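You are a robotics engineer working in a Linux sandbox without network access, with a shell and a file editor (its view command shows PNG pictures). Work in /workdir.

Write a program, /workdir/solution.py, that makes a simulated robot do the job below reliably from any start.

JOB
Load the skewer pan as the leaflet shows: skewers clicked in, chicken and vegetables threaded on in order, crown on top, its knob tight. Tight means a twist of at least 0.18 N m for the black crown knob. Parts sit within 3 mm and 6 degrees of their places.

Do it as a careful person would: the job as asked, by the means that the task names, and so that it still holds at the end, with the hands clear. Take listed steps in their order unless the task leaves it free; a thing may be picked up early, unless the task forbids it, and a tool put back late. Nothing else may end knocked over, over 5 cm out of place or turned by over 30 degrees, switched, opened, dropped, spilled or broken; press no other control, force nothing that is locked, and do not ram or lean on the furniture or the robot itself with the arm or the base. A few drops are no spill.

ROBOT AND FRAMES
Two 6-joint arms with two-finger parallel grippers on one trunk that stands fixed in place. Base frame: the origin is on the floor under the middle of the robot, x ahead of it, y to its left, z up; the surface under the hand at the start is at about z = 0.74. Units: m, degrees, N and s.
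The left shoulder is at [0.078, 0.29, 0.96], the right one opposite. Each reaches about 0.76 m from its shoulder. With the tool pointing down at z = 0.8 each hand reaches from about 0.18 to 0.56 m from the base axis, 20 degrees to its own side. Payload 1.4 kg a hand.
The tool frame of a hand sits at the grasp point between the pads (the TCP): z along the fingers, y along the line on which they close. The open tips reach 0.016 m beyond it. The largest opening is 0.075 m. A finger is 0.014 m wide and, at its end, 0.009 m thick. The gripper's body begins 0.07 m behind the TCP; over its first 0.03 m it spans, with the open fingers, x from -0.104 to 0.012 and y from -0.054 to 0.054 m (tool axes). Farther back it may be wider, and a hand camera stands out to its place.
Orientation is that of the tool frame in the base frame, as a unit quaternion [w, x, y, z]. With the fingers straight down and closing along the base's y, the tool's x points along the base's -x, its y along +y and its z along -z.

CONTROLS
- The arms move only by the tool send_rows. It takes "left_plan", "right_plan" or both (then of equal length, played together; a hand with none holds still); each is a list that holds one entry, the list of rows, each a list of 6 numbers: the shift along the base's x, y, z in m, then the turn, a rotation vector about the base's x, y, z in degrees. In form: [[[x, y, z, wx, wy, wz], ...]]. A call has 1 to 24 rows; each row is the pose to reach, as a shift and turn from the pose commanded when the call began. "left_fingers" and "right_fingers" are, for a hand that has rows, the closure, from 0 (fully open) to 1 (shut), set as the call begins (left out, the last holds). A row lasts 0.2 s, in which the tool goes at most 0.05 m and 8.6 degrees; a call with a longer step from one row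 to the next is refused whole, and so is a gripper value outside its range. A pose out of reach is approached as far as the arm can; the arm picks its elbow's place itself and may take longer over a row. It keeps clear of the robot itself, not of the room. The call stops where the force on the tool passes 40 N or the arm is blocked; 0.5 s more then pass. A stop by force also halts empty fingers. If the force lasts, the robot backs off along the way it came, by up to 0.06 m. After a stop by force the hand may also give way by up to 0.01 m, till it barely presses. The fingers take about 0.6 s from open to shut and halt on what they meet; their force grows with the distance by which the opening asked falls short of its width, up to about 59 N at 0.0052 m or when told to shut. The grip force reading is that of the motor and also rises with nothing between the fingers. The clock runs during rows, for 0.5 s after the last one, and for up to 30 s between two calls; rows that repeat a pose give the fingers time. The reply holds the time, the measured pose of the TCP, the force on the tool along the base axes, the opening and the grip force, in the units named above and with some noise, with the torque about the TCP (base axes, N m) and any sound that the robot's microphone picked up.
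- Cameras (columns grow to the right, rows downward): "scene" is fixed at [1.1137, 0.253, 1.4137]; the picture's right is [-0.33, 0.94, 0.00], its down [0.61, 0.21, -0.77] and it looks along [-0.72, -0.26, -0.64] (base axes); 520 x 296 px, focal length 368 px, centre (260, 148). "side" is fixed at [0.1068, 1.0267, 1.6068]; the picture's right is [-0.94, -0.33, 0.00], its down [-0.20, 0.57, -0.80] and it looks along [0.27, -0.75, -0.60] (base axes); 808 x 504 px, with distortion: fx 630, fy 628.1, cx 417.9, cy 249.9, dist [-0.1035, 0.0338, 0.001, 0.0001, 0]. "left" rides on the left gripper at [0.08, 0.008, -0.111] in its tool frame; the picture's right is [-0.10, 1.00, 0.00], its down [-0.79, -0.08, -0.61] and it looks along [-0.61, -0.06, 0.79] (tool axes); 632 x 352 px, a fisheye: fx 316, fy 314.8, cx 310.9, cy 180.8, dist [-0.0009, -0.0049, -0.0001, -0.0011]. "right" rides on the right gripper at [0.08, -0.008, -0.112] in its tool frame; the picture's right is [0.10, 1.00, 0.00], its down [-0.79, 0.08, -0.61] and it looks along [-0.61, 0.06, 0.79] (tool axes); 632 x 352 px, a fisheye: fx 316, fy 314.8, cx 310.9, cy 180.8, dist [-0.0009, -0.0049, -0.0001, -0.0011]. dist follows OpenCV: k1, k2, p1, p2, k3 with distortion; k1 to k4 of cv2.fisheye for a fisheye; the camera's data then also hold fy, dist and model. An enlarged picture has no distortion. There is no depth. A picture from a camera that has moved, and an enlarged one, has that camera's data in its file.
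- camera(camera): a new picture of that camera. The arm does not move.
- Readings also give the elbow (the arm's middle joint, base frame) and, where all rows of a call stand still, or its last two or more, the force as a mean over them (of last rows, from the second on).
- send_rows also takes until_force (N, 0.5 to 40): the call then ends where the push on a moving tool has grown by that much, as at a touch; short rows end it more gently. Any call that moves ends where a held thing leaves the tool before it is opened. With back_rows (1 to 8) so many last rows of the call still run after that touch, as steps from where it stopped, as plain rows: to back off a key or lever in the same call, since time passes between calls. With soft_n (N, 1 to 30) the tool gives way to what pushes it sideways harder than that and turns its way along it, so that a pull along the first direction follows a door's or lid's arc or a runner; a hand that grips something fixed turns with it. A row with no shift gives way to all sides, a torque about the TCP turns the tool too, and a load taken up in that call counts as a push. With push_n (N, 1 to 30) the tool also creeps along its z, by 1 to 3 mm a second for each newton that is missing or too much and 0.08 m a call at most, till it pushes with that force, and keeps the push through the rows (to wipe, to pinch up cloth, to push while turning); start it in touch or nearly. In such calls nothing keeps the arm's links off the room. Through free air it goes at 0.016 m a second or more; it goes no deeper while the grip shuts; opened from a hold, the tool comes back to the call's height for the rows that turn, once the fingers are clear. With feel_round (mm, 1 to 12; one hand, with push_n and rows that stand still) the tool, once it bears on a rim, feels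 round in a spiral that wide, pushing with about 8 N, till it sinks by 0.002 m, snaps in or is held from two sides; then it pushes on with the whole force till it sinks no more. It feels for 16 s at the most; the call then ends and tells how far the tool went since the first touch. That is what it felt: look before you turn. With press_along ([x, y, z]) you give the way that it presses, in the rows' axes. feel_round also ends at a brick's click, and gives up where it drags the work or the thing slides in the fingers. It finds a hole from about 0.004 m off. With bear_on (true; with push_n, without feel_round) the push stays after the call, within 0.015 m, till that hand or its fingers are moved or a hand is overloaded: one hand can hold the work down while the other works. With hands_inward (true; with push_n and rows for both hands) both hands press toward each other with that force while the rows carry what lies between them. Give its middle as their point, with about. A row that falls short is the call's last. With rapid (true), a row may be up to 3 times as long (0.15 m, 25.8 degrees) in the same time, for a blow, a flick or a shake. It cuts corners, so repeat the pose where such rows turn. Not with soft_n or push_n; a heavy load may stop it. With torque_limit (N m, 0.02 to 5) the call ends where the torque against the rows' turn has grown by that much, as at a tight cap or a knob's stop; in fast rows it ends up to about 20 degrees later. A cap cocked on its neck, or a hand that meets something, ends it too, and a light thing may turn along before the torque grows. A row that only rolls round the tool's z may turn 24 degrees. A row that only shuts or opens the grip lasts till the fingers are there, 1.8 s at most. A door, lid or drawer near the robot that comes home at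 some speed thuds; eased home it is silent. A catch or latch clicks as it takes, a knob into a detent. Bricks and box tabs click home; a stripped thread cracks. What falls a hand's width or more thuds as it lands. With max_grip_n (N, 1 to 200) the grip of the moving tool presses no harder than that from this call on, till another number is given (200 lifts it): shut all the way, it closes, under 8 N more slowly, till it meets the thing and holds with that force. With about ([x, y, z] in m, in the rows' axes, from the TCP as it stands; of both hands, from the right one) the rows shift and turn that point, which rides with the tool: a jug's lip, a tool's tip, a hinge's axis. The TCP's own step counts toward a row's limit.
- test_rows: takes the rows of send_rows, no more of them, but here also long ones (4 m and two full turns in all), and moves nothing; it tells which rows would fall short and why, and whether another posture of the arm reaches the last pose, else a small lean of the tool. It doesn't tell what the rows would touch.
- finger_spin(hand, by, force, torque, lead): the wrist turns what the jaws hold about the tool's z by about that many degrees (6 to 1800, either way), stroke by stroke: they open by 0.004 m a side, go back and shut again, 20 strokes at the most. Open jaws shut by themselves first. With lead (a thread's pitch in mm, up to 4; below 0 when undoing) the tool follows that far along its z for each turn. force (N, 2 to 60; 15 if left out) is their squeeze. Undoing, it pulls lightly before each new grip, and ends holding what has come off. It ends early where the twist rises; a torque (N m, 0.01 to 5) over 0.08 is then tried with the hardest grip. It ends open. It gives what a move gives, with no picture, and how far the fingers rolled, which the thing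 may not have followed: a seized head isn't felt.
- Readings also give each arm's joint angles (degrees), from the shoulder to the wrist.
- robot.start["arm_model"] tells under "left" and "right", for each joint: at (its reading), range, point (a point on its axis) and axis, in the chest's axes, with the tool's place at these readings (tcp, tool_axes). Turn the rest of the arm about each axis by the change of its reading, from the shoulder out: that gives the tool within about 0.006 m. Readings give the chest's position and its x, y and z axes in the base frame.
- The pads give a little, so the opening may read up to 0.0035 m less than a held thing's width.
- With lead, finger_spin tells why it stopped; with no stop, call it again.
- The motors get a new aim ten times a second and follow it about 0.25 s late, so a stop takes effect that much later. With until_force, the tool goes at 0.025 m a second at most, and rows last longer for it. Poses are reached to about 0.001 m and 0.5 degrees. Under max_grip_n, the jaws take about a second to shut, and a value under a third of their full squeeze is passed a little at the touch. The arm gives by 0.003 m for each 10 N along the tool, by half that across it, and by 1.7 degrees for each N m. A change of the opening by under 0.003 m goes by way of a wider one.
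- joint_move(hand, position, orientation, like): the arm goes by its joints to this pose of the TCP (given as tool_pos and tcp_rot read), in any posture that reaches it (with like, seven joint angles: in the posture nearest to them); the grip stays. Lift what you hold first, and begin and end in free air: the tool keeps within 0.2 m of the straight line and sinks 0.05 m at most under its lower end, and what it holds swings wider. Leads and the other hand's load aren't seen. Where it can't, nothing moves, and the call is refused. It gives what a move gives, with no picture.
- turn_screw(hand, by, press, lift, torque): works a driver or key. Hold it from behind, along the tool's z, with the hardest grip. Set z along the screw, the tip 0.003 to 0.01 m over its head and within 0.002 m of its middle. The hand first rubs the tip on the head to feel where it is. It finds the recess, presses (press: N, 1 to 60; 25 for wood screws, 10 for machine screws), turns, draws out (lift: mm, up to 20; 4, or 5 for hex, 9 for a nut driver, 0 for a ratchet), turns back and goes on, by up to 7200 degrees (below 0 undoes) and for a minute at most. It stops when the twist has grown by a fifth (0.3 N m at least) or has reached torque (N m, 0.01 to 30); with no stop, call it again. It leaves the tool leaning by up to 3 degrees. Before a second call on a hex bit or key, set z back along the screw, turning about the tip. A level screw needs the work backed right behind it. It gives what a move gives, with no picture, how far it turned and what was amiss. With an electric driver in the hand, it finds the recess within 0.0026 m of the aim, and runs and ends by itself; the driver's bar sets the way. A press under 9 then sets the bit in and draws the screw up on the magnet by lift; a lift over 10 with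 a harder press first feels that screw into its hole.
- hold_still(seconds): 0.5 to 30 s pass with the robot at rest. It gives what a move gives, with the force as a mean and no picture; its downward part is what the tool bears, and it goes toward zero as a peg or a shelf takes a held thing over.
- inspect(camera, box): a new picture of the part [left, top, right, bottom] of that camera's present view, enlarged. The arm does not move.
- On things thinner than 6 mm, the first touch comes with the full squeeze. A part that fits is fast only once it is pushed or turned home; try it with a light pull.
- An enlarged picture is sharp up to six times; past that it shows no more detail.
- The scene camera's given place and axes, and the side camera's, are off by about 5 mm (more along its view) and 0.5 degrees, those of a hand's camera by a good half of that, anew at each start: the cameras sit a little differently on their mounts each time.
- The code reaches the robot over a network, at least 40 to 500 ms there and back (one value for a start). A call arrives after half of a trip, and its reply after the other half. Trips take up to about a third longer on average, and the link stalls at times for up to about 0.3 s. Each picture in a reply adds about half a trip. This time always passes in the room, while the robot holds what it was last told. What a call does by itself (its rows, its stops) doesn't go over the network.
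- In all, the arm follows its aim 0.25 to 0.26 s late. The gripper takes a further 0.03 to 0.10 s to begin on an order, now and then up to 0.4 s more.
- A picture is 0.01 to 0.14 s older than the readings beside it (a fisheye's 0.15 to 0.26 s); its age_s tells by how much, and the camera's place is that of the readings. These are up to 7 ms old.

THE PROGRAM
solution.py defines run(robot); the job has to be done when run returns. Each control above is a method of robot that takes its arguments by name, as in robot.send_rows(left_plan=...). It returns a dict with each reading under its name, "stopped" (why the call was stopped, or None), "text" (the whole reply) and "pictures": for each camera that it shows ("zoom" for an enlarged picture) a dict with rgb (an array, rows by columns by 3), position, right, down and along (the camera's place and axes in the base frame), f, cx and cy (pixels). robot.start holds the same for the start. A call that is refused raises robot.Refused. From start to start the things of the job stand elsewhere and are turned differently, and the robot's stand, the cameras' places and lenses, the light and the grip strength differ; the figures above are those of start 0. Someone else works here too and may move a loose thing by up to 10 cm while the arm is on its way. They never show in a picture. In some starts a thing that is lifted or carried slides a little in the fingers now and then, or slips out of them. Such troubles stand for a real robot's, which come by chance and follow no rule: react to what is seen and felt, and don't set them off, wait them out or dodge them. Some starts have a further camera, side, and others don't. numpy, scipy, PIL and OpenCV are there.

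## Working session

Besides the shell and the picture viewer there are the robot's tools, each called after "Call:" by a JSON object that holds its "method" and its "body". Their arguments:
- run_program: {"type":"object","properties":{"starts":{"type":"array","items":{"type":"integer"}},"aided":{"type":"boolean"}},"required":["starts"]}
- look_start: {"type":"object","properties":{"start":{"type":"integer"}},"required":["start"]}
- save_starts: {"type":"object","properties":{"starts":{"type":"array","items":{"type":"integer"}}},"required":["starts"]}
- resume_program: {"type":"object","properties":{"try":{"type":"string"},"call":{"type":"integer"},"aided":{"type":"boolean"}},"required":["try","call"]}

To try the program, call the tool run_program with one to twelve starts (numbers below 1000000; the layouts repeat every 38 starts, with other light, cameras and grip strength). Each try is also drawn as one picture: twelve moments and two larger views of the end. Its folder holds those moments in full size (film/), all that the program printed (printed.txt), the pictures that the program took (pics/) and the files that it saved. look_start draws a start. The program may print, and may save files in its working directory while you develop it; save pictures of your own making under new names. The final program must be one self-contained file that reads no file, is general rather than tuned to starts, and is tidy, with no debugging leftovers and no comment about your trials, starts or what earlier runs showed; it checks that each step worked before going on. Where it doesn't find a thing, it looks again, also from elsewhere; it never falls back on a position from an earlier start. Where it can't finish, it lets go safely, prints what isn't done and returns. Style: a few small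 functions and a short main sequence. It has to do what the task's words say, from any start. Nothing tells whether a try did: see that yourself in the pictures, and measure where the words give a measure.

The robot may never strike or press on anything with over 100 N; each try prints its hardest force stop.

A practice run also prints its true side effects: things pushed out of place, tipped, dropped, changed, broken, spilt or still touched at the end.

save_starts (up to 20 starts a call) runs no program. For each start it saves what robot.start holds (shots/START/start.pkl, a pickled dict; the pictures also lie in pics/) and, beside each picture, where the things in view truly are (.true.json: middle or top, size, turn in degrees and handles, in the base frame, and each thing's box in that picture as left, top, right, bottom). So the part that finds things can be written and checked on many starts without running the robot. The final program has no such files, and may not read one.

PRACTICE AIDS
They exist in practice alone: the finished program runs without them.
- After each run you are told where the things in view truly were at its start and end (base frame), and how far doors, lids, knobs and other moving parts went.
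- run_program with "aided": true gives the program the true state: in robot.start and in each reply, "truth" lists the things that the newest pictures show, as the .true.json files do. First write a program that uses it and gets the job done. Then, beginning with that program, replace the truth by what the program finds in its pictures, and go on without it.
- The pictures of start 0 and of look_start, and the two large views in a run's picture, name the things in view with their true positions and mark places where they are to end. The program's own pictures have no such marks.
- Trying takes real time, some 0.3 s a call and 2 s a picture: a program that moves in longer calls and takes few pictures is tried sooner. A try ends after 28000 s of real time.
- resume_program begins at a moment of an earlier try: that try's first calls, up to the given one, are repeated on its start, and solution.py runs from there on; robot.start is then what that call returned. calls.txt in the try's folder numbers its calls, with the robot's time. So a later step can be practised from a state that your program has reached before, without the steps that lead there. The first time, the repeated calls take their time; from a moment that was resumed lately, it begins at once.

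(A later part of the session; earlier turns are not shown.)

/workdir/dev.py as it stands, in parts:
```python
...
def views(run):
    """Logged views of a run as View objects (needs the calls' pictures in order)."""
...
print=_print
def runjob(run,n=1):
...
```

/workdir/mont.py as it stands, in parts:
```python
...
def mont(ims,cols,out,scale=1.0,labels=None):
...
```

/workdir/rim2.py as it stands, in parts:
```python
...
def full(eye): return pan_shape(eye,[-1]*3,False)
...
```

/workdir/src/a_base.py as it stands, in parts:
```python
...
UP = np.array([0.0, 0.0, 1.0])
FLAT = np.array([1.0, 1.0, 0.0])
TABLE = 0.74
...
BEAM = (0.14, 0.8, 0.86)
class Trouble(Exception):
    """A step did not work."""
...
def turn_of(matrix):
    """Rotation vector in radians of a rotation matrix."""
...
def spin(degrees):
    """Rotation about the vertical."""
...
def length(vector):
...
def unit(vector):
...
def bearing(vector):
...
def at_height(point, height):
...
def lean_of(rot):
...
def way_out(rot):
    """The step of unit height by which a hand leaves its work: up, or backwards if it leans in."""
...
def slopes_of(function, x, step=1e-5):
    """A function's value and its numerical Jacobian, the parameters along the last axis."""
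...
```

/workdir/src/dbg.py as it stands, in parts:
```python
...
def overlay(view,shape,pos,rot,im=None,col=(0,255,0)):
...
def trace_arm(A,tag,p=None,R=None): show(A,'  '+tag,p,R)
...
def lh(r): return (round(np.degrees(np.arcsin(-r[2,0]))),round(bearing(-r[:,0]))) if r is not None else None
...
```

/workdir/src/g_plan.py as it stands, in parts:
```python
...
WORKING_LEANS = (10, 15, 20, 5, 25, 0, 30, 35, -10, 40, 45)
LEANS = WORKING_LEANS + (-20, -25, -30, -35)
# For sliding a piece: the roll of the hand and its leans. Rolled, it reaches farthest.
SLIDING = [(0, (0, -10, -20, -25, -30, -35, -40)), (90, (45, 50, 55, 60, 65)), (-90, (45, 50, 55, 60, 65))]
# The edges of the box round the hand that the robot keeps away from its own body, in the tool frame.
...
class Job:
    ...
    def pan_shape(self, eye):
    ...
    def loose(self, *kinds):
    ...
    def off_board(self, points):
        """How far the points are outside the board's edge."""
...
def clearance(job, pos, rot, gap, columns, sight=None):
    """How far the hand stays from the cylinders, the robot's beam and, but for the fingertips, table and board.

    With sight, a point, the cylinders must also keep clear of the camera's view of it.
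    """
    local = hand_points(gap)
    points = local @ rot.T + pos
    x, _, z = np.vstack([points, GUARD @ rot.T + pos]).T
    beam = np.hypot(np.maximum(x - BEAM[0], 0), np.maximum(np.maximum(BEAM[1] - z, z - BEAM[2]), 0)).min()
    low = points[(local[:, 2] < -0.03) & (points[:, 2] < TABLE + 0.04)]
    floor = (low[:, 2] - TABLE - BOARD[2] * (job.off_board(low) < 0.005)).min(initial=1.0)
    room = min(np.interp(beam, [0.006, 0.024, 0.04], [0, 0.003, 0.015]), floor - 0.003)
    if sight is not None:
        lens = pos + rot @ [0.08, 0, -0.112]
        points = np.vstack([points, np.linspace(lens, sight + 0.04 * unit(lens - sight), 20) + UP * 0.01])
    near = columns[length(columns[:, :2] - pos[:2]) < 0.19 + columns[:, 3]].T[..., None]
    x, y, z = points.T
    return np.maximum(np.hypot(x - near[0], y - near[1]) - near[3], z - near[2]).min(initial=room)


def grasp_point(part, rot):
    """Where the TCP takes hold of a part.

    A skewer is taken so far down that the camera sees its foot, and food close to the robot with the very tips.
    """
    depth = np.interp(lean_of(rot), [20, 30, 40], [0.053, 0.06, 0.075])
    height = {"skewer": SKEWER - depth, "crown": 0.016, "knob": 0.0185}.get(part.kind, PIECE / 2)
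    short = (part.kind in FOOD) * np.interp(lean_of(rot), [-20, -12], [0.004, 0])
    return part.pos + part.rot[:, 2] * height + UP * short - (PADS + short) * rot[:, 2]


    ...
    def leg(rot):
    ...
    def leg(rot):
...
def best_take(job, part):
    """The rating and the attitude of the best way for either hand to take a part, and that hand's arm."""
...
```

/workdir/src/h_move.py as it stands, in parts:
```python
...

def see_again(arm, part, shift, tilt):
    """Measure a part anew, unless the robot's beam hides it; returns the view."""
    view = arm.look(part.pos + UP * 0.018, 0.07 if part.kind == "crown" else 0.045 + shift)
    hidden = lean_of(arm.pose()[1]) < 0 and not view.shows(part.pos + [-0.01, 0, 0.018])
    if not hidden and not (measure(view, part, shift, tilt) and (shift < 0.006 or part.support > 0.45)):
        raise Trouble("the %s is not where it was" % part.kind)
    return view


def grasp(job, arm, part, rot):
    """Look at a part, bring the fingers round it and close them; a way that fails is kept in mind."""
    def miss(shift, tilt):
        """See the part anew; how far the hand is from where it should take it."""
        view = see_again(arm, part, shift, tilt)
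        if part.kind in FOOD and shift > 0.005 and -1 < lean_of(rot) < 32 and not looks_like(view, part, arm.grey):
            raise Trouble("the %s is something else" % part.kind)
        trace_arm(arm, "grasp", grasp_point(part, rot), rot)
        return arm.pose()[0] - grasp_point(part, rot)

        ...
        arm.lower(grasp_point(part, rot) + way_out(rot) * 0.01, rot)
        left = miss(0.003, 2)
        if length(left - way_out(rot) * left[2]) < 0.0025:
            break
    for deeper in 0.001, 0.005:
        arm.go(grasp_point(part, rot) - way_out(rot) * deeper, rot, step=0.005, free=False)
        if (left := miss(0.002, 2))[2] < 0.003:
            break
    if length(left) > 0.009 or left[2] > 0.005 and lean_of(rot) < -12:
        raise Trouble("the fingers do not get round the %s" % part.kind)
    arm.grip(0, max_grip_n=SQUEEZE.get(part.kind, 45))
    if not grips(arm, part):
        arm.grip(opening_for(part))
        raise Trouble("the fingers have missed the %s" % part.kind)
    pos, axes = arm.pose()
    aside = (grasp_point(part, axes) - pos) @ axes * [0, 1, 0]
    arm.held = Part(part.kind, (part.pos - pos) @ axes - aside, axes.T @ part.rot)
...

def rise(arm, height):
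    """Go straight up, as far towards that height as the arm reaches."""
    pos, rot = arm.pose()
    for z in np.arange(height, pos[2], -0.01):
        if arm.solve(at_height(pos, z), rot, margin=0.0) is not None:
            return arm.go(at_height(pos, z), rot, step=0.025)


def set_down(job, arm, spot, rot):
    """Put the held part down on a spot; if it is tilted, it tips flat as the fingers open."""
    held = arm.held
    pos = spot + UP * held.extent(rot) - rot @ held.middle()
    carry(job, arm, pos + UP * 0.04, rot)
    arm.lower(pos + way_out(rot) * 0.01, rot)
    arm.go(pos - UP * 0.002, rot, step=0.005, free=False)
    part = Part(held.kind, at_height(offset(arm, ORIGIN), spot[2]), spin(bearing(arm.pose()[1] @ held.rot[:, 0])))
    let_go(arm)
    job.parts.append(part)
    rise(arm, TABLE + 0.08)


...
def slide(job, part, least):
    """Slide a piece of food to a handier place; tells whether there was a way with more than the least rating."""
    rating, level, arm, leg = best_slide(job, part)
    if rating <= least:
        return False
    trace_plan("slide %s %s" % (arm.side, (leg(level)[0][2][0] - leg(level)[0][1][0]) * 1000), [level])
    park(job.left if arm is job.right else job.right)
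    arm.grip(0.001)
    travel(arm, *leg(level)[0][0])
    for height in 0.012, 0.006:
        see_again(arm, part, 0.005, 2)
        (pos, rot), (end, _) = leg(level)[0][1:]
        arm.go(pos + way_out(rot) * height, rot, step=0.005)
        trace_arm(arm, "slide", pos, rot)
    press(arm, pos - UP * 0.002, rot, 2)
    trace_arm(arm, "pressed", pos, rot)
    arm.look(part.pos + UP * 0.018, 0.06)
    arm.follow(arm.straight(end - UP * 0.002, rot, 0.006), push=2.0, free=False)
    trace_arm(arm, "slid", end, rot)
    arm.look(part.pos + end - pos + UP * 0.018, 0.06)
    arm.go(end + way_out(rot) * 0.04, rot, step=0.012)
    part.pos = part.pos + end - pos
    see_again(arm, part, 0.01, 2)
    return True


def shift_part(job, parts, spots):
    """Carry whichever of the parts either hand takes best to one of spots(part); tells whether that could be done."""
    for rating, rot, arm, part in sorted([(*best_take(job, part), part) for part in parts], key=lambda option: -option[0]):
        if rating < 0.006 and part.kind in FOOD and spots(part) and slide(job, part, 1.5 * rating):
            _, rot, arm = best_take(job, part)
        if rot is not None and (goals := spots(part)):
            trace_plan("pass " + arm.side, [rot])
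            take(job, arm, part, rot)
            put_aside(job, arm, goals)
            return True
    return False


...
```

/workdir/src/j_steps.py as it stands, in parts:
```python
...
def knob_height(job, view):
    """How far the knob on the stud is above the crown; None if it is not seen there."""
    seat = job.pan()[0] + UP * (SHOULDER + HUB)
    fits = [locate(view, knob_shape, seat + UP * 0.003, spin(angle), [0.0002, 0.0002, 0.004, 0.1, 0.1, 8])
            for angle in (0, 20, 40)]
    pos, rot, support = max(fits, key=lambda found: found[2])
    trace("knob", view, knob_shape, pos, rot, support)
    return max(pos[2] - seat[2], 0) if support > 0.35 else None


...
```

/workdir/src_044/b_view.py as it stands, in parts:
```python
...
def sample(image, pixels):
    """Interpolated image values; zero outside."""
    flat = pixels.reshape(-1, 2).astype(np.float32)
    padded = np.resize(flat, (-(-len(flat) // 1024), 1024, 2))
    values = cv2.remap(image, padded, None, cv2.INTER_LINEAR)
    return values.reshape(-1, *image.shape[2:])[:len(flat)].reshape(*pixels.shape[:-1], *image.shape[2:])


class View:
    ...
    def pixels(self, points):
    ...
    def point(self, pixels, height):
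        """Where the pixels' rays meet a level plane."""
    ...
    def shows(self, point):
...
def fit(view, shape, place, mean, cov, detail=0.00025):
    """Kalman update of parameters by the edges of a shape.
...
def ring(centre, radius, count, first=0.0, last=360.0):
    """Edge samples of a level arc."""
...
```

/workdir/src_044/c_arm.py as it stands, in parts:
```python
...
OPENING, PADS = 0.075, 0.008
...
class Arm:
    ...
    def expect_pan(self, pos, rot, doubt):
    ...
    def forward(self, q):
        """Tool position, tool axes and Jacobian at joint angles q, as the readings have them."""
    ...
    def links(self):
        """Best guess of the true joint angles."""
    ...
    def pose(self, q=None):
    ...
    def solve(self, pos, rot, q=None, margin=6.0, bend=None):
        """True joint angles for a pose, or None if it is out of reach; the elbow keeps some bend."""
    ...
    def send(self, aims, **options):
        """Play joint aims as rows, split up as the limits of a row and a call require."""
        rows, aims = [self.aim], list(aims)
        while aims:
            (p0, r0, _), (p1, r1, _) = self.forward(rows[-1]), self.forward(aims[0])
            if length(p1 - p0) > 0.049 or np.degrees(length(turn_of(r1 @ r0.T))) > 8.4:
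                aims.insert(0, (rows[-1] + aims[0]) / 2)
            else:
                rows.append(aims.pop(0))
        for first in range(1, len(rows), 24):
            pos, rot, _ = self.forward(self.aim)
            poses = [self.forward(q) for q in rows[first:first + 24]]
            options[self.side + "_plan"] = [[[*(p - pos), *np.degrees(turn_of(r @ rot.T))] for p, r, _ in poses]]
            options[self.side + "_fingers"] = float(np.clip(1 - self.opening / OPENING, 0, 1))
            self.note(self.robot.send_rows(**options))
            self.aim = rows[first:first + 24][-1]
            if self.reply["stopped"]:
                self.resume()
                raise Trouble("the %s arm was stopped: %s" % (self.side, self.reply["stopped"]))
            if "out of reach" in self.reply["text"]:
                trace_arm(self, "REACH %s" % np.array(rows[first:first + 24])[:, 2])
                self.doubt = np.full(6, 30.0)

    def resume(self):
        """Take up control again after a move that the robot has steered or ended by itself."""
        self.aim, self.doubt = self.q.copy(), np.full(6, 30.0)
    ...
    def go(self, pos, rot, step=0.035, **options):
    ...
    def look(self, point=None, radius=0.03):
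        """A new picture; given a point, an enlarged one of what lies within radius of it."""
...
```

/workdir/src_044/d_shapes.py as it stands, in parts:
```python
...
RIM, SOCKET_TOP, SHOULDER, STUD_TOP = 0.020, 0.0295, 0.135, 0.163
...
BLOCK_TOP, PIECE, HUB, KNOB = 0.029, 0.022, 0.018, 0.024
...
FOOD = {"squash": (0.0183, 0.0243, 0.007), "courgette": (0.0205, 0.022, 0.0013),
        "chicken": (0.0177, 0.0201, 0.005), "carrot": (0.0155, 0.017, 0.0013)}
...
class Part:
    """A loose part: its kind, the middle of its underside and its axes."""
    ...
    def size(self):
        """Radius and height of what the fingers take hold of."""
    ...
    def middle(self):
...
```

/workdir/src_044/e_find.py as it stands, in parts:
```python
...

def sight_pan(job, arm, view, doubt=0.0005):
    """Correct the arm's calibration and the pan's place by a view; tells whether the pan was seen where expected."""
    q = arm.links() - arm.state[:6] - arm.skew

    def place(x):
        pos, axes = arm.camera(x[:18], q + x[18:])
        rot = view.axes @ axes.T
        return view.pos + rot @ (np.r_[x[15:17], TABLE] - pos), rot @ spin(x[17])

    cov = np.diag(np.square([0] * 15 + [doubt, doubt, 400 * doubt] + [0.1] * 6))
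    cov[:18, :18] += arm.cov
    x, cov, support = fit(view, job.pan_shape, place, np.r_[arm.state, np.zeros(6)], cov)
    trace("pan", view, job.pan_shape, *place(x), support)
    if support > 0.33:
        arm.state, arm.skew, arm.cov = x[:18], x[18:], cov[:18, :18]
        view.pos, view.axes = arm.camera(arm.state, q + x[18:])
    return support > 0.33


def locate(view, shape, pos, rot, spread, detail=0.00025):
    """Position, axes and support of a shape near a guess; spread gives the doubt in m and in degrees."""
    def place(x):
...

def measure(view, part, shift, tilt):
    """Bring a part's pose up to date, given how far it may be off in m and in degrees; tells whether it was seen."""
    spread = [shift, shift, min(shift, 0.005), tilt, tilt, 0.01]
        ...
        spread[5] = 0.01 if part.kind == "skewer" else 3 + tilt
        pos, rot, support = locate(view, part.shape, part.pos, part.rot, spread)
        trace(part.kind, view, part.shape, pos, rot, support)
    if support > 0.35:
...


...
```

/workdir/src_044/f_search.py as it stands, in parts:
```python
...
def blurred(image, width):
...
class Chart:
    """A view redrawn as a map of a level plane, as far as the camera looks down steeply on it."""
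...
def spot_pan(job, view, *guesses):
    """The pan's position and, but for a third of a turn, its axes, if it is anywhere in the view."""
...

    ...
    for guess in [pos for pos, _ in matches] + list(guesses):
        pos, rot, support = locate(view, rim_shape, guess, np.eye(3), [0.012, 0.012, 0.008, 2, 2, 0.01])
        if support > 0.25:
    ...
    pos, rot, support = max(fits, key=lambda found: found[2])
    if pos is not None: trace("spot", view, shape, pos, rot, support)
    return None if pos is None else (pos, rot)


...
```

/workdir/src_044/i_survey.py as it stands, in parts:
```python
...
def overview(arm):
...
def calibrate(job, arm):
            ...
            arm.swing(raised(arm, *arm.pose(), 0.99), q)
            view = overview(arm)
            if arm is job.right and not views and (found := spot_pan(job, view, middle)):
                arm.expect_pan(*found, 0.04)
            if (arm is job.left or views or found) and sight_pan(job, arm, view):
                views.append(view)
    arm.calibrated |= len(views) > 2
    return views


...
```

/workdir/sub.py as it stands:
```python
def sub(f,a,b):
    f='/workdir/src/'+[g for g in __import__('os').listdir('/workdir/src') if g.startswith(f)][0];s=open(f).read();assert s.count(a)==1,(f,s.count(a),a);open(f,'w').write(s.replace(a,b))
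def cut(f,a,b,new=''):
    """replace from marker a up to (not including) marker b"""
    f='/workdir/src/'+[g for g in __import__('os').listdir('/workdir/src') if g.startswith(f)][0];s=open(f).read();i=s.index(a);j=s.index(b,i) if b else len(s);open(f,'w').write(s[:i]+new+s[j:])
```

```bash
cd /workdir; for s in 135 139 134 138; do echo == $s; sed -n '/HARD/,$p' runs/045_start$s/log.txt | grep -E "HARD|MOVED|NOWAY|TROUB|plan|slid|pressed|SOUND|REACH" | cut -c1-150 | head -34; done
```

```text
== 135
HARD [('squash', array([732.5,  53.1, 743.6])), ('courgette', array([719.1, 333.7, 743.3])), ('squash', array([696.6, 140.6, 743.5]))]
plan slide left [-67.6  18.1   0.0] [(50, -30)]
  slide t 179.9 err [-1.3 -0.9  8.2] [0.2 0.2 0.0] F [-16.0, 7.8, 4.9] gap 0.0 []
  slide t 182.1 err [ 1.4 -1.7  6.6] [-0.3 -0.0  0.2] F [-16.1, 7.4, 5.6] gap 0.0 []
  pressed t 183.7 err [ 4.5 -4.9  4.7] [-0.8 -1.8 -0.3] F [4.4, -1.5, 5.8] gap 0.0 []
  slid t 188.0 err [ 4.4 -1.1  5.9] [-0.7 -1.3  0.2] F [11.1, -4.1, -1.7] gap 0.0 []
plan pass left [(45, 0)]
plan put [450.0 120.0 750.0] [(40, -30)]
MOVED squash
plan pass left [(45, -15)]
plan put [450.0 220.0 750.0] [(40, -15)]
MOVED courgette
plan pass left [(45, -15)]
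plan put [500.0 170.0 750.0] [(40, 0)]
MOVED squash
== 139
HARD [('carrot', array([691.5,  59.1, 743.8])), ('courgette', array([747.9, 303.9, 743.4]))]
plan slide left [-35.4  35.4   0.0] [(50, -30)]
TROUBLE the carrot is not where it was
   SOUND 84 ['left hand out of reach, approached as far as the arm can: row 14 (row 14: joint 4 at its end (1 is at the shoulder); short by 0.003 m an
  REACH [75.7 77.0 78.2 79.5 80.8 82.0 83.3 84.5 85.8 87.1 88.3 89.6 84.9 83.5 83.1 83.1] t 187.7 p [ 237.5  510.7 1004.2] F [-5.1, -7.2, -6.0] gap 0.
   SOUND 150 ['left hand out of reach, approached as far as the arm can: row 19 (row 19: joint 4 at its end (1 is at the shoulder); short by 0.003 m a
  REACH [66.2 68.6 70.2 71.9 73.5 75.1 76.7 78.3 79.9 81.5 83.1 84.7 86.4 88.0 89.6 84.9 83.5 83.1 83.1] t 331.2 p [238.9 512.3 999.2] F [-4.7, -6.6, 
HARD [('courgette', array([746.1, 305.9, 743.5]))]
plan slide left [-86.9 -23.3   0.0] [(55, -15)]
  slide t 403.7 err [0.0 0.7 9.3] [-0.0  0.0 -0.3] F [-18.8, -0.8, 4.4] gap 0.0 []
  slide t 405.8 err [1.4 2.5 6.8] [-0.1 -0.2  0.1] F [-14.7, -0.1, 4.1] gap 0.0 []
  pressed t 407.1 err [-1.1  1.5 -2.3] [-0.1 -0.4  0.2] F [-11.7, 0.3, 7.7] gap 0.0 []
  slid t 411.4 err [-0.1  2.6 -5.4] [0.3 0.0 0.1] F [9.8, 1.7, -3.5] gap 0.0 []
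plan pass left [(45, 15)]
plan put [450.0 190.0 750.0] [(40, -15)]
MOVED courgette
== 134
HARD [('carrot', array([194.8, -58.0, 744.3])), ('chicken', array([171.6, 258.3, 745.9]))]
plan slide right [43.3 25.0  0.0] [(-10, 0)]
  slide t 190.2 err [ 0.9 -0.3 14.0] [-0.1 -0.1  0.0] F [-0.8, 1.0, 3.7] gap 0.0 []
  slide t 191.9 err [0.7 0.2 8.1] [ 0.0 -0.2  0.1] F [-1.3, 1.0, 4.0] gap 0.0 []
  pressed t 193.1 err [-0.6 -1.2 -4.7] [-0.3 -0.1 -0.1] F [-0.1, 1.4, 3.2] gap 0.0 []
  slid t 196.1 err [ 1.8 -0.3 -4.5] [-0.3 -1.0  0.0] F [-6.3, -4.5, 2.2] gap 0.0 []
TROUBLE the carrot is not where it was
HARD [('carrot', array([198.0, -52.9, 745.4])), ('chicken', array([176.7, 257.1, 745.6]))]
plan slide left [43.3 25.0  0.0] [(-20, 0)]
  slide t 352.8 err [ 4.4  1.0 14.4] [ 0.3 -0.1 -0.0] F [1.6, 1.0, 4.1] gap 0.0 []
  slide t 354.7 err [2.7 1.2 7.1] [ 0.4 -0.1  0.0] F [1.1, 0.4, 3.5] gap 0.0 []
  pressed t 355.9 err [ 1.4  1.6 -1.8] [ 0.3 -0.0  0.1] F [2.9, 0.1, 6.5] gap 0.0 []
  slid t 358.9 err [ 2.5 -0.5 -4.6] [ 0.2 -1.1 -0.2] F [-8.1, 6.3, 2.8] gap 0.0 []
plan pass right [(-20, 30)]
plan put [400.0 150.0 750.0] [(-25, -60)]
MOVED carrot
plan pass left [(-20, 0)]
plan put [490.0 170.0 740.0] [(-10, -75)]
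MOVED chicken
== 138
HARD [('carrot', array([182.7, -74.4, 745.0])), ('chicken', array([159.5, 128.4, 745.8]))]
plan pass right [(-25, 15)]
TROUBLE the fingers do not get round the carrot
   SOUND 120 ["right hand out of reach, approached as far as the arm can: row 2 (row 2: the arm would meet the robot's body; short by 0.026 m and 1.0 
  REACH [108.6 107.1 106.1 104.7 102.8 100.4  97.6  94.4  92.1  91.0  90.6  90.6] t 203.3 p [182.2 -71.6 778.8] F [2.9, -0.3, -0.3] gap 0.0522 ["right
   SOUND 122 ["right hand out of reach, approached as far as the arm can: row 1 (row 1: the arm would meet the robot's body; short by 0.033 m and 3.0 
  REACH [105.1 102.6 100.1  97.5  95.0  94.7  94.3  94.0  93.7  93.3  93.1  93.0  93.0  93.0] t 205.6 p [178.9 -70.5 779.8] F [1.9, -0.3, -0.8] gap 0.
   SOUND 125 ["right hand out of reach, approached as far as the arm can: row 1 (row 1: the arm would meet the robot's body; short by 0.041 m and 4.0 
  REACH [105.1 102.6 100.0  97.5  95.0  92.8  90.6  88.3  86.1  83.9  81.7  79.4  77.2  74.6  73.2  72.8  72.8] t 210.0 p [178.3 -69.5 780.8] F [1.6, 
   SOUND 128 ["right hand out of reach, approached as far as the arm can: row 4 (row 4: the arm would meet the robot's body; short by 0.009 m and 3.0 
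TROUBLE the right arm was stopped: stopped in row 5 (right hand): the force on the tool passed its limit at 40 N (the readings are from after the stop
HARD [('carrot', array([178.2, -55.4, 745.2])), ('chicken', array([164.0, 129.9, 744.2]))]
plan pass right [(-10, 15)]
   SOUND 213 ["right hand out of reach, approached as far as the arm can: row 2 (row 2: the arm would meet the robot's body; short by 0.004 m and 3.0 
  REACH [118.9 119.0 119.1 119.1] t 352.4 p [180.9 -55.9 769.3] F [0.9, -0.5, 3.4] gap 0.0579 ["right hand out of reach, approached as far as the arm 
plan put [400.0   0.0 750.0] [(-10, -30)]
MOVED carrot
plan pass left [(-20, 0)]
   SOUND 230 ["left hand out of reach, approached as far as the arm can: row 1 (row 1: the arm would meet the robot's body; short by 0.003 m and 2.0 d
  REACH [131.3 131.3 131.7 132.1 132.5 132.9 133.2 133.6 133.6] t 404.9 p [177.2 132.5 803.6] F [0.3, 0.5, 3.3] gap 0.0582 ["left hand out of reach, a
   SOUND 232 ["left hand out of reach, approached as far as the arm can: row 1 (row 1: the arm would meet the robot's body; short by 0.015 m and 3.0 d
  REACH [132.3 132.3 132.7 133.1 133.5 133.9 134.2 134.6 134.6] t 406.2 p [178.0 131.8 803.1] F [0.0, 1.0, 3.2] gap 0.0582 ["left hand out of reach, a
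   SOUND 234 ["left hand out of reach, approached as far as the arm can: row 5 (row 5: the arm would meet the robot's body; short by 0.004 m and 0.0 d
  REACH [132.6 133.1 133.6 134.0 134.5 134.9 135.3 135.7 135.7] t 408.4 p [178.7 131.9 807.5] F [-0.2, -0.5, 1.8] gap 0.0582 ["left hand out of reach,
TROUBLE the fingers do not get round the chicken
   SOUND 238 ['left hand out of reach, approached as far as the arm can: row 9 (row 9: joint 4 at its end (1 is at the shoulder); short by 0.007 m and
  REACH [131.4 126.7 124.9 122.6 120.0 116.9 113.5 111.2 110.1 109.7 109.7] t 414.4 p [198.1 117.5 993.4] F [1.5, 0.5, -4.2] gap 0.0582 ['left hand ou
HARD [('chicken', array([161.3, 132.9, 744.7]))]
plan pass left [(-25, 0)]
TROUBLE the fingers do not get round the chicken
   SOUND 346 ["left hand out of reach, approached as far as the arm can: row 1 (row 1: the arm would meet the robot's body; short by 0.019 m and 0.0 d
  REACH [129.6 127.5 126.3 124.7 122.6 120.1 117.2 113.8 111.6 110.5 110.1 110.1] t 571.5 p [170.6 130.6 780.0] F [4.8, 1.1, 14.2] gap 0.0581 ["left h
```

```bash
cd /workdir; sed -n '/HARD/,$p' runs/045_start138/log.txt | grep -vE "peaks|tint|face|REACH" | head -22 | cut -c1-420; echo; grep -n "HARD" runs/045_start138/log.txt | cut -c1-20; sed -n '/plan pass left/,$p' runs/045_start138/log.txt | grep -E "grasp|SOUND|TROUB|chicken" | cut -c1-260 | tail -42 | grep -vE "PARTS|tint" | awk 'NR<14 || NR>26'
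```

```text
HARD [('carrot', array([182.7, -74.4, 745.0])), ('chicken', array([159.5, 128.4, 745.8]))]
plan pass right [(-25, 15)]
  [92] carrot 0.91 [174.5 -74.3 746.9] [-0.7  5.3 -0.1]
  grasp t 192.5 err [69.0 27.9 58.6] [ 0.1 -0.2 -0.1] F [-6.9, -7.5, 1.5] gap 0.052 []
  grasp t 197.4 err [ 5.6  0.3 12.9] [ 0.2 -0.3  0.1] F [0.9, 0.6, 4.1] gap 0.052 []
  grasp t 199.7 err [3.2 1.0 7.4] [ 0.2 -0.6 -0.5] F [3.6, 0.3, 9.0] gap 0.052 []
  grasp t 201.7 err [2.6 1.5 5.4] [-0.3 -1.1 -0.8] F [4.0, 0.3, 11.1] gap 0.0518 []
TROUBLE the fingers do not get round the carrot
   SOUND 120 ["right hand out of reach, approached as far as the arm can: row 2 (row 2: the arm would meet the robot's body; short by 0.026 m and 1.0 degrees)"]
  LATE [  0.0 -18.5 -17.1  35.6  -0.0  -0.0] t 203.3 p [182.2 -71.6 778.8] F [2.9, -0.3, -0.3] gap 0.0522 ["right hand out of reach, approached as far as the arm can: row 2 (row 2: the arm would meet the robot's body; short by 0.026 m and 1.0 degrees)"]
   SOUND 122 ["right hand out of reach, approached as far as the arm can: row 1 (row 1: the arm would meet the robot's body; short by 0.033 m and 3.0 degrees)"]
  LATE [-36.2 -39.5 -14.7  23.1  13.1 -30.2] t 205.6 p [178.9 -70.5 779.8] F [1.9, -0.3, -0.8] gap 0.0522 ["right hand out of reach, approached as far as the arm can: row 1 (row 1: the arm would meet the robot's body; short by 0.033 m and 3.0 degrees)"]
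  [94] spot 0.84 [ 452.1 -225.1  739.2] [ -0.4  -1.3 -84.6]
  [95] pan 0.75 [ 447.7 -222.0  741.3] [ -0.0  -0.2 -82.9]
   SOUND 125 ["right hand out of reach, approached as far as the arm can: row 1 (row 1: the arm would meet the robot's body; short by 0.041 m and 4.0 degrees)"]
  LATE [-30.1 -18.5 -34.8   0.0  17.3  21.4] t 210.0 p [178.3 -69.5 780.8] F [1.6, 0.0, -1.9] gap 0.0522 ["right hand out of reach, approached as far as the arm can: row 1 (row 1: the arm would meet the robot's body; short by 0.041 m and 4.0 degrees)"]
  [96] pan 0.71 [ 448.3 -219.6  740.3] [ -0.0   0.1 -82.8]
   SOUND 128 ["right hand out of reach, approached as far as the arm can: row 4 (row 4: the arm would meet the robot's body; short by 0.009 m and 3.0 degrees)", 'stopped in row 5 (right hand): the force on the tool passed its limit at 40 N (the readings are from after the stop); the commanded pose is now the measured one']
TROUBLE the right arm was stopped: stopped in row 5 (right hand): the force on the tool passed its limit at 40 N (the readings are from after the stop); the commanded pose is now the measured one
  [97] spot 0.72 [ 456.4 -226.1  739.4] [  0.1   0.2 -79.2]
  [98] pan 0.71 [ 456.4 -226.2  739.4] [  0.1   0.2 -79.2]
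  [99] pan 0.80 [ 456.4 -226.5  740.4] [  0.1  -0.1 -79.2]

159:HARD [('carrot',
279:HARD [('carrot',
444:HARD [('chicken'
  grasp t 401.8 err [35.7 -8.9 63.1] [-0.4  0.8 -0.1] F [-1.6, -1.8, 4.2] gap 0.0582 []
   SOUND 230 ["left hand out of reach, approached as far as the arm can: row 1 (row 1: the arm would meet the robot's body; short by 0.003 m and 2.0 degrees)"]
  grasp t 404.9 err [11.4  2.8 33.5] [-0.0  0.6  0.0] F [0.3, 0.5, 3.3] gap 0.0582 ["left hand out of reach, approached as far as the arm can: row 1 (row 1: the arm would meet the robot's body; short by 0.003 m and 2.0 degrees)"]
   SOUND 232 ["left hand out of reach, approached as far as the arm can: row 1 (row 1: the arm would meet the robot's body; short by 0.015 m and 3.0 degrees)"]
  grasp t 406.2 err [12.3  2.1 33.0] [-0.2  0.3  0.0] F [0.0, 1.0, 3.2] gap 0.0582 ["left hand out of reach, approached as far as the arm can: row 1 (row 1: the arm would meet the robot's body; short by 0.015 m and 3.0 degrees)"]
   SOUND 234 ["left hand out of reach, approached as far as the arm can: row 5 (row 5: the arm would meet the robot's body; short by 0.004 m and 0.0 degrees)"]
  grasp t 408.4 err [13.0  2.2 37.3] [-0.5  1.1 -0.3] F [-0.2, -0.5, 1.8] gap 0.0582 ["left hand out of reach, approached as far as the arm can: row 5 (row 5: the arm would meet the robot's body; short by 0.004 m and 0.0 degrees)"]
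  grasp t 411.4 err [14.9  3.1 36.8] [-1.2  0.8 -1.0] F [0.8, 1.4, 3.3] gap 0.0582 []
TROUBLE the fingers do not get round the chicken
   SOUND 238 ['left hand out of reach, approached as far as the arm can: row 9 (row 9: joint 4 at its end (1 is at the shoulder); short by 0.007 m and 0.0 degrees)']
  [156] chicken 0.45 [ 769.2 -118.7  742.3] [ 32.0 -37.7  -1.8]
  [171] chicken 0.48 [700.1  -7.2 744.3] [-33.7 -28.9   3.0]
  [184] chicken 0.41 [690.1  -8.0 745.0] [-14.9   7.7  -3.4]
```

```bash
cd /workdir; cat > e1.py <<'E'
from sub import *
sub('g_','np.interp(beam, [0.006, 0.024, 0.04], [0, 0.003, 0.015])','np.interp(beam, [0.013, 0.024, 0.04], [0, 0.003, 0.015])')
sub('g_','(-20, -25, -30, -35)\n','(-20, -25, -29, -32)\n')
sub('g_','(0, (0, -10, -20, -25, -30, -35, -40))','(0, (0, -10, -20, -25, -30))')
sub('g_','''    short = (part.kind in FOOD) * np.interp(lean_of(rot), [-20, -12], [0.004, 0])
    return part.pos + part.rot[:, 2] * height + UP * short - (PADS + short) * rot[:, 2]''',
'''    short = (part.kind in FOOD) * np.interp(lean_of(rot), [-32, -25, -12], [0.008, 0.003, 0])
    return part.pos + part.rot[:, 2] * height - short * unit(rot[:, 0] * FLAT) - (PADS + short / 2) * rot[:, 2]''')
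sub('c_','''            if "out of reach" in self.reply["text"]:
                trace_arm(self, "REACH %s" % np.array(rows[first:first + 24])[:, 2])
                self.doubt = np.full(6, 30.0)
''','''            if "out of reach" in self.reply["text"]:
                self.doubt = np.full(6, 30.0)
                if length(self.forward(self.aim)[0] - self.forward(self.q)[0]) > 0.03 and "body" in self.reply["text"]:
                    self.resume()
                    raise Trouble("the %s arm is held back by the robot's body" % self.side)
''')
cut('h_','def rise(','def set_down(','''def rise(arm, height):
    """Leave the work, as far towards that height as the arm reaches."""
    pos, rot = arm.pose()
    for lift in np.arange(height - pos[2], 0, -0.01):
        if arm.solve(pos + way_out(rot) * lift, rot, margin=0.0, bend=min(arm.links()[2] - 3, 38)) is not None:
            return arm.go(pos + way_out(rot) * lift, rot, step=0.025)


''')
cut('h_','def see_again(','def grasp(','''def see_again(job, arm, part, shift, tilt):
    """Measure a part anew and return the view; what the robot's beam hides is taken to lie flat on the table."""
    view, inward = arm.look(part.pos + UP * 0.018, 0.07 if part.kind == "crown" else 0.045 + shift), lean_of(arm.pose()[1]) < -5
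    hidden = inward and not view.shows(part.pos + [-0.01, 0, 0.018])
    if not hidden and not (measure(view, part, shift, tilt) and (shift < 0.006 or part.support > 0.45)):
        raise Trouble("the %s is not where it was" % part.kind)
    if inward and part.pos[0] < BEAM[0] + 0.06 and job.off_board(part.pos) > 0.025:
        part.pos, part.rot = view.point(view.pixels(part.middle()), TABLE + part.size()[1] / 2) * FLAT + UP * TABLE, spin(bearing(part.rot[:, 0]))
    return view


''')
sub('h_','view = see_again(arm, part, shift, tilt)','view = see_again(job, arm, part, shift, tilt)')
sub('h_','    if length(left) > 0.009 or left[2] > 0.005 and lean_of(rot) < -12:','    if length(left) > 0.009 or left[2] > 0.007:')
cut('h_','    for height in 0.012, 0.006:','def shift_part(','''    for height in 0.014, 0.008:
        see_again(job, arm, part, 0.005, 2)
        (pos, rot), (end, _) = leg(level)[0][1:]
        arm.go(pos + way_out(rot) * height, rot, step=0.005)
        trace_arm(arm, "slide", pos, rot)
    arm.go(pos - UP * 0.006, rot, step=0.005, free=False, push=2.0)
    trace_arm(arm, "pressed", pos, rot)
    arm.go(end - UP * 0.006, rot, step=0.006, free=False, push=2.0)
    trace_arm(arm, "slid", end, rot)
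    arm.go(end + way_out(rot) * 0.04, rot, step=0.012)
    part.pos = part.pos + end - pos
    see_again(job, arm, part, 0.01, 2)
    return True


''')
E
python e1.py; cat > q1.py <<'E'
from dev import *
job=runjob('044_start138',3)
for p in job.loose(*FOOD):
  for x in (.148,.154,.16) if p.kind=='chicken' else (p.pos[0],):
    p.pos[2]=.74;p.pos[0]=x;p.rot=np.eye(3)
    a=best_take(job,p);print(p.kind,p.pos,a[0]*1000,lh(a[1]))
E
python q1.py; sed -n '/^def spot_pan/,/^def spot_food/p' src/f_search.py >/dev/null; grep -h "spot" runs/04[345]_start*/log.txt | awk '{print $3}' | sort | uniq -c | awk '{printf "%s:%s ",$2,$1}'; echo; for d in runs/04[345]_start*; do echo -n "$(basename $d | cut -c1-3,10-) "; grep -m2 "spot" $d/log.txt | awk '{printf "%s ",$3}'; echo -n "| "; done
```

```text
carrot [ 0.18 -0.07  0.74] 1.7453528240193688 (-20, 0)
squash [0.42 0.15 0.74] 14.813535775635229 (30, 45)
chicken [0.15 0.13 0.74] 0.45529859804562656 (-29, 0)
chicken [0.15 0.13 0.74] 1.7955162388862909 (-29, 0)
chicken [0.16 0.13 0.74] 3.7339082877990326 (-29, 0)
0.41:1 0.42:2 0.43:1 0.44:2 0.47:1 0.48:1 0.49:2 0.51:1 0.52:4 0.53:2 0.54:7 0.55:3 0.56:3 0.57:1 0.58:1 0.59:1 0.60:3 0.62:2 0.63:3 0.64:4 0.65:5 0.66:4 0.67:3 0.68:5 0.69:3 0.70:6 0.71:5 0.72:4 0.73:5 0.74:3 0.75:5 0.76:5 0.77:7 0.78:5 0.79:3 0.81:5 0.82:2 0.83:4 0.84:2 0.85:2 0.86:1 0.88:1 
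043106 0.69 0.59 | 04379 0.70 0.71 | 04380 0.60 0.54 | 04381 0.73 0.74 | 04382 0.76 0.70 | 04383 0.86 0.77 | 04384 0.54 0.44 | 04385 0.49 0.44 | 04386 0.52 0.54 | 04387 0.60 0.75 | 04388 0.54 0.55 | 04389 0.77 0.81 | 044118 0.85 0.82 | 044131 0.83 0.72 | 044134 0.85 0.83 | 044135 0.75 0.74 | 044138 0.79 0.72 | 044139 0.73 0.73 | 044140 0.52 0.41 | 044146 0.47 0.42 | 044148 0.81 0.78 | 044149 0.73 0.68 | 044150 0.83 0.79 | 044151 0.62 0.77 | 045134 0.82 0.84 | 045135 0.77 0.76 | 045138 0.81 0.75 | 045139 0.64 0.72 | 
```

```bash
cd /workdir; cat > q2.py <<'E'
from dev import *
import dev,time
G=vars(dev);res=[]
def tr(tag,view,shape,pos,rot,support): res.append((view,shape,pos,rot,support))
G['trace']=tr
def spot2(job, view, *guesses):
    def shape(eye):
        return job.pan_shape(eye)
    chart, fits = Chart(view, RIM), [(None, None, 0.4)]
    matches = chart.matches(rim_shape, 1, 1.5 * blurred((chart.light < 0.8) * chart.clear, 0.12), 0.22)
    for guess in [pos for pos, _ in matches] + list(guesses):
        rims = [locate(view, rim_shape, guess + (view.pos - guess) * share, np.eye(3), [0.012, 0.012, 0.012, 3, 3, 0.01]) for share in (-0.06, 0, 0.06)]
        pos, rot, support = max(rims, key=lambda found: found[2])
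        if support > 0.25:
            fits += [locate(view, shape, pos, rot @ spin(angle), [0.004] * 3 + [2.5, 2.5, 4])
                     for angle in job.right.state[17] + np.arange(-60, 60, 10)]
    pos, rot, support = max(fits, key=lambda found: found[2])
    for _ in range(2 if pos is not None else 0):
        pos, rot, support = max([(pos, rot, support), locate(view, shape, pos, rot, [0.005] * 3 + [3, 3, 3])], key=lambda f: f[2])
    if pos is not None: tr("spot", view, shape, pos, rot, support)
ims=[]
for run in sys.argv[1:]:
    V=views(run)[:3];job=runjob(run);job.right.state[17]=0;o=[]
    for v in V:
        for f in spot_pan,spot2:
            res.clear();t=time.time();f(job,v)
            o.append('%.2f'%res[0][4] if res else '-')
            if res and v is V[1]: ims.append(cv2.resize(overlay(*res[0][:4])[:,280:984],(380,380),interpolation=cv2.INTER_AREA))
        o.append('|')
    print(run,*o,'%.1fs'%(time.time()-t),flush=True)
mont(ims[:8],4,'pics/m.png')
E
python q2.py 044_start140 044_start146 043_start84 043_start85 043_start86 043_start88 043_start80 043_start106 044_start151
```

```text
044_start140 - - | 0.52 0.81 | - 0.46 | 2.2s
044_start146 - - | 0.47 0.81 | 0.43 0.79 | 1.2s
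043_start84 - - | 0.60 0.78 | 0.50 0.74 | 1.0s
043_start85 0.76 0.78 | 0.43 0.70 | 0.79 0.79 | 2.1s
043_start86 0.62 0.64 | 0.68 0.67 | 0.60 0.62 | 2.4s
043_start88 - - | 0.69 0.81 | 0.80 0.81 | 1.4s
043_start80 0.77 0.79 | 0.75 0.77 | 0.78 0.78 | 1.4s
043_start106 - - | 0.83 0.83 | 0.83 0.84 | 1.4s
044_start151 - - | 0.62 0.69 | 0.76 0.75 | 1.9s
```

View /workdir/pics/m.png

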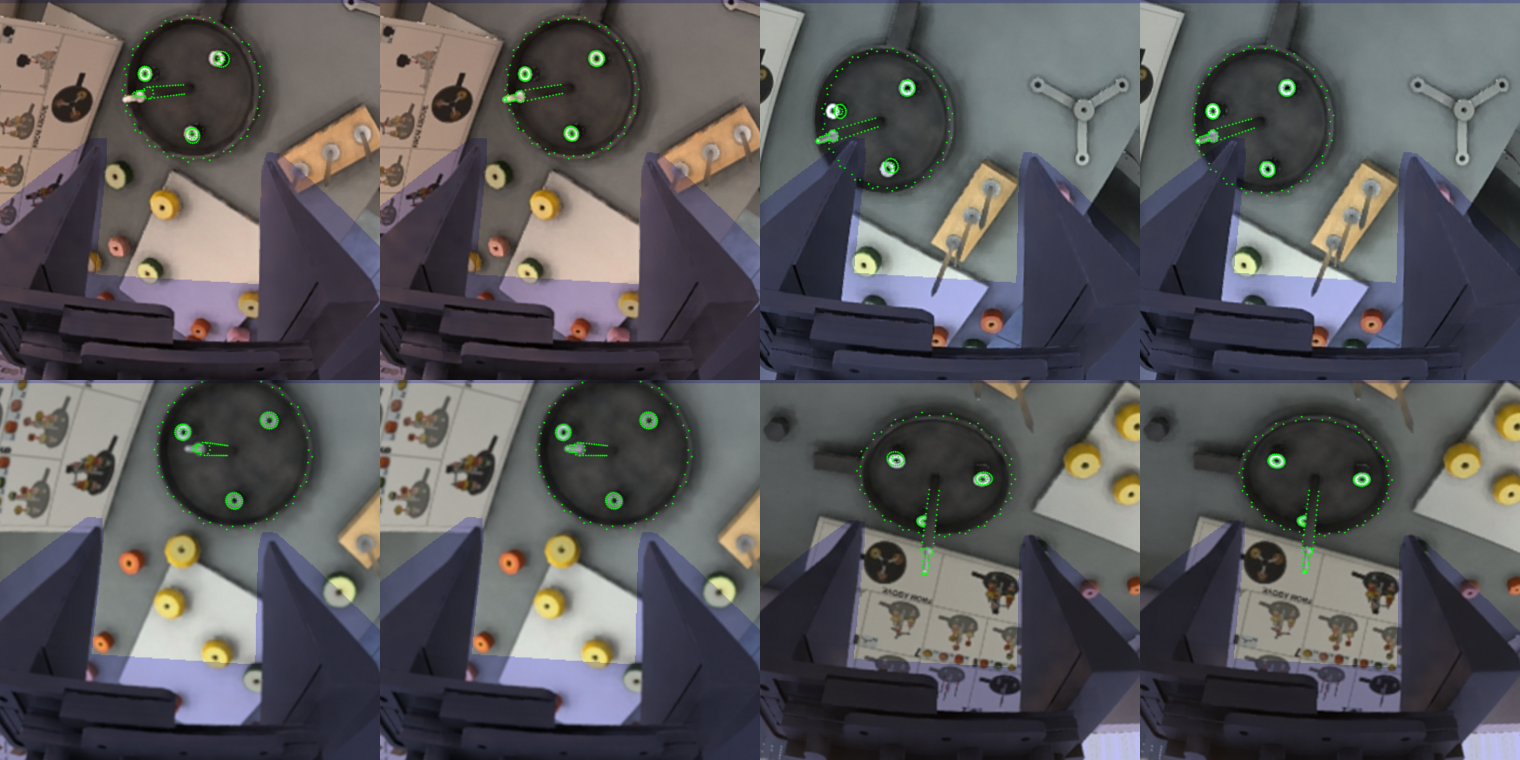

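```bash
cd /workdir; cat > e1.py <<'E'
from sub import *
cut('f_','        pos, rot, support = locate(view, rim_shape, guess','    if pos is not None: trace','''        pos, rot, support = best_fit(locate(view, rim_shape, guess + (view.pos - guess) * share, np.eye(3),
                                            [0.012] * 3 + [3, 3, 0.01]) for share in (-0.06, 0, 0.06))
        if support > 0.25:
            fits += [locate(view, shape, pos, rot @ spin(angle), [0.004] * 3 + [2.5, 2.5, 4])
                     for angle in job.right.state[17] + np.arange(-60, 60, 10)]
    for _ in range(2 if best_fit(fits)[0] is not None else 0):
        fits.append(locate(view, shape, *best_fit(fits)[:2], [0.005] * 3 + [3, 3, 3]))
    pos, rot, support = best_fit(fits)
''')
sub('e_','def measure(view, part, shift, tilt):','''def best_fit(fits):
    return max(fits, key=lambda found: found[2])


def measure(view, part, shift, tilt):''')
sub('e_','''def sight_pan(job, arm, view, doubt=0.0005):
    """Correct the arm's calibration and the pan's place by a view; tells whether the pan was seen where expected."""''',
'''def sight_pan(job, arm, view, doubt=0.0005, found=None):
    """Correct the arm's calibration and the pan's place by a view; tells whether the pan was seen.

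    It is sought where it is expected, or else near the pose in which it has been found in this view.
    """''')
sub('e_','''    x, cov, support = fit(view, job.pan_shape, place, np.r_[arm.state, np.zeros(6)], cov)
''','''    x = np.r_[arm.state, np.zeros(6)]
    if found:
        miss, slopes = slopes_of(lambda y: np.r_[place(y)[0] - found[0], 0.2 * turn_of(place(y)[1] @ found[1].T)], x)
        x = x - cov @ slopes.T @ np.linalg.solve(slopes @ cov @ slopes.T + 0.003 ** 2 * np.eye(6), miss)
    x, cov, support = fit(view, job.pan_shape, place, x, cov)
''')
sub('i_','''            view = overview(arm)
            if arm is job.right and not views and (found := spot_pan(job, view, middle)):
                arm.expect_pan(*found, 0.04)
            if (arm is job.left or views or found) and sight_pan(job, arm, view):
                views.append(view)''','''            view = overview(arm)
            found = None if views else spot_pan(job, view, middle)
            if found and arm is job.right:
                arm.expect_pan(*found, 0.04)
            if (views or found or arm is job.left) and sight_pan(job, arm, view, found=found):
                views.append(view)''')
sub('j_','''    fits = [locate(view, knob_shape, seat + UP * 0.003, spin(angle), [0.0002, 0.0002, 0.004, 0.1, 0.1, 8])
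            for angle in (0, 20, 40)]
    pos, rot, support = max(fits, key=lambda found: found[2])
''','''    spread = [0.0002, 0.0002, 0.004, 0.1, 0.1, 8]
    pos, rot, support = best_fit(locate(view, knob_shape, seat + UP * 0.003, spin(angle), spread) for angle in (0, 20, 40))
''')
sub('e_','''        pos, rot, support = locate(view, part.shape, part.pos, part.rot, spread)
''','''        angles = (0, 20, -20) if part.kind == "knob" and not part.support else (0,)
        pos, rot, support = best_fit(locate(view, part.shape, part.pos, part.rot @ spin(angle), spread) for angle in angles)
''')
E
python e1.py; grep -n "part.support\|Part(" src/e_find.py; cat > q2.py <<'E'
from dev import *
rows=[]
for run in sys.argv[1:]:
    n=len(glob.glob(f'runs/{run}/survey*.pkl'));K=[runjob(run,k).loose('knob') for k in range(1,n+1)];K=[k[0].pos for k in K if k and k[0].pos[0]<.66]
    V=[v for v in views(run) if v.log['zoom'] and v.pos[2]>1.05][:70]
    for v in V:
        c=v.point([316,316],TABLE+KNOB);p=Part('knob',at_height(c,TABLE))
        if v.f[0]/length(c-v.pos)<4500: continue
        measure(v,p,.003,1)
        if p.support<.35: continue
        g=sample(v.rgb,v.pixels(np.vstack([ring(p.pos+UP*KNOB,r,16)[:,0] for r in (.003,.007,.011)]))).astype(float)
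        ev=np.std(g/g.mean(0),0).max()
        rows.append((any(length((k-p.pos)*FLAT)<.015 for k in K),round(p.support,2),round(ev,2),np.round(p.pos[:2],2).tolist()))
print('true',[r[1:3] for r in rows if r[0]]);print('false',[r[1:] for r in rows if not r[0] and r[1]>.4 and r[2]<.25]);print('false rough',[r[1:3] for r in rows if not r[0] and r[1]>.4 and r[2]>=.25])
E
python q2.py 044_start140 044_start149 044_start146 044_start138 043_start84 043_start85 043_start86 043_start88 043_start80 044_start151 044_start148 044_start150 043_start79 043_start81 2>&1 | sed 's/np.float64//g;s/np.float32//g' | tr -d '()' 
```

```text
58:        angles = (0, 20, -20) if part.kind == "knob" and not part.support else (0,)
62:        part.pos, part.rot, part.support = pos, rot, support
69:    part, pads = Part(held.kind, pos + rot @ held.pos, rot @ held.rot), pos + PADS * rot[:, 2]
70:    if not measure(view, part, 0.0015, 2) or part.support < 0.75 * held.support:
74:        guesses = [Part(held.kind, pads + change @ (part.pos - pads), change @ part.rot) for change in turns]
76:    if part.support < 0.45:
79:    held.support = max(held.support, part.support)
true [0.74, 0.03]
false [0.44, 0.23, [0.45, 0.2]]
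false rough [0.49, 0.41, 0.47, 0.43, 0.44, 0.28]
```

```bash
cd /workdir; sed -i 's/<4500/<3300/' q2.py; timeout 560 python q2.py 044_start140 044_start149 044_start146 044_start138 043_start84 043_start85 043_start86 043_start88 043_start80 044_start151 044_start148 044_start150 043_start79 043_start81 2>&1 | sed 's/np.float64//g;s/np.float32//g' | tr -d '()' 
```

```text
true [0.69, 0.07, 0.65, 0.06, 0.68, 0.05, 0.81, 0.07, 1.0, 0.04, 0.64, 0.1, 0.61, 0.04, 0.74, 0.03, 0.83, 0.13, 0.53, 0.03, 0.81, 0.07, 0.79, 0.03, 0.56, 0.03, 0.45, 0.05, 0.6, 0.04, 0.62, 0.03, 0.66, 0.03, 0.56, 0.04, 0.68, 0.03, 0.69, 0.05, 0.44, 0.04, 0.49, 0.04, 0.69, 0.07, 0.87, 0.02, 0.78, 0.04, 0.82, 0.06, 1.0, 0.03, 0.8, 0.03]
false [0.42, 0.07, [0.31, 0.53], 0.41, 0.1, [0.23, 0.33], 0.44, 0.23, [0.45, 0.2], 0.41, 0.21, [0.36, 0.18], 0.41, 0.22, [0.42, 0.24], 0.43, 0.04, [0.45, -0.02], 0.45, 0.08, [0.43, -0.49]]
false rough [0.43, 0.38, 0.5, 0.42, 0.51, 0.37, 0.58, 0.47, 0.44, 0.45, 0.5, 0.33, 0.47, 0.44, 0.44, 0.44, 0.53, 0.36, 0.54, 0.31, 0.45, 0.45, 0.45, 0.33, 0.53, 0.45, 0.42, 0.27, 0.5, 0.31, 0.5, 0.36, 0.51, 0.33, 0.43, 0.34, 0.51, 0.46, 0.54, 0.32, 0.52, 0.46, 0.5, 0.48, 0.43, 0.31, 0.49, 0.41, 0.64, 0.63, 0.43, 0.52, 0.47, 0.48, 0.42, 0.35, 0.47, 0.49, 0.45, 0.3, 0.47, 0.43, 0.5, 0.31, 0.62, 0.48, 0.44, 0.47, 0.46, 0.4, 0.44, 0.28, 0.49, 0.5, 0.45, 0.5, 0.46, 0.49, 0.5, 0.49, 0.46, 0.35, 0.41, 0.36, 0.47, 0.66, 0.53, 0.35, 0.49, 0.42, 0.45, 0.48, 0.41, 0.31, 0.53, 0.48, 0.46, 0.28, 0.5, 0.54, 0.51, 0.35, 0.5, 0.47, 0.5, 0.41, 0.55, 0.41, 0.41, 0.3, 0.5, 0.58, 0.42, 0.45, 0.51, 0.41]
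```

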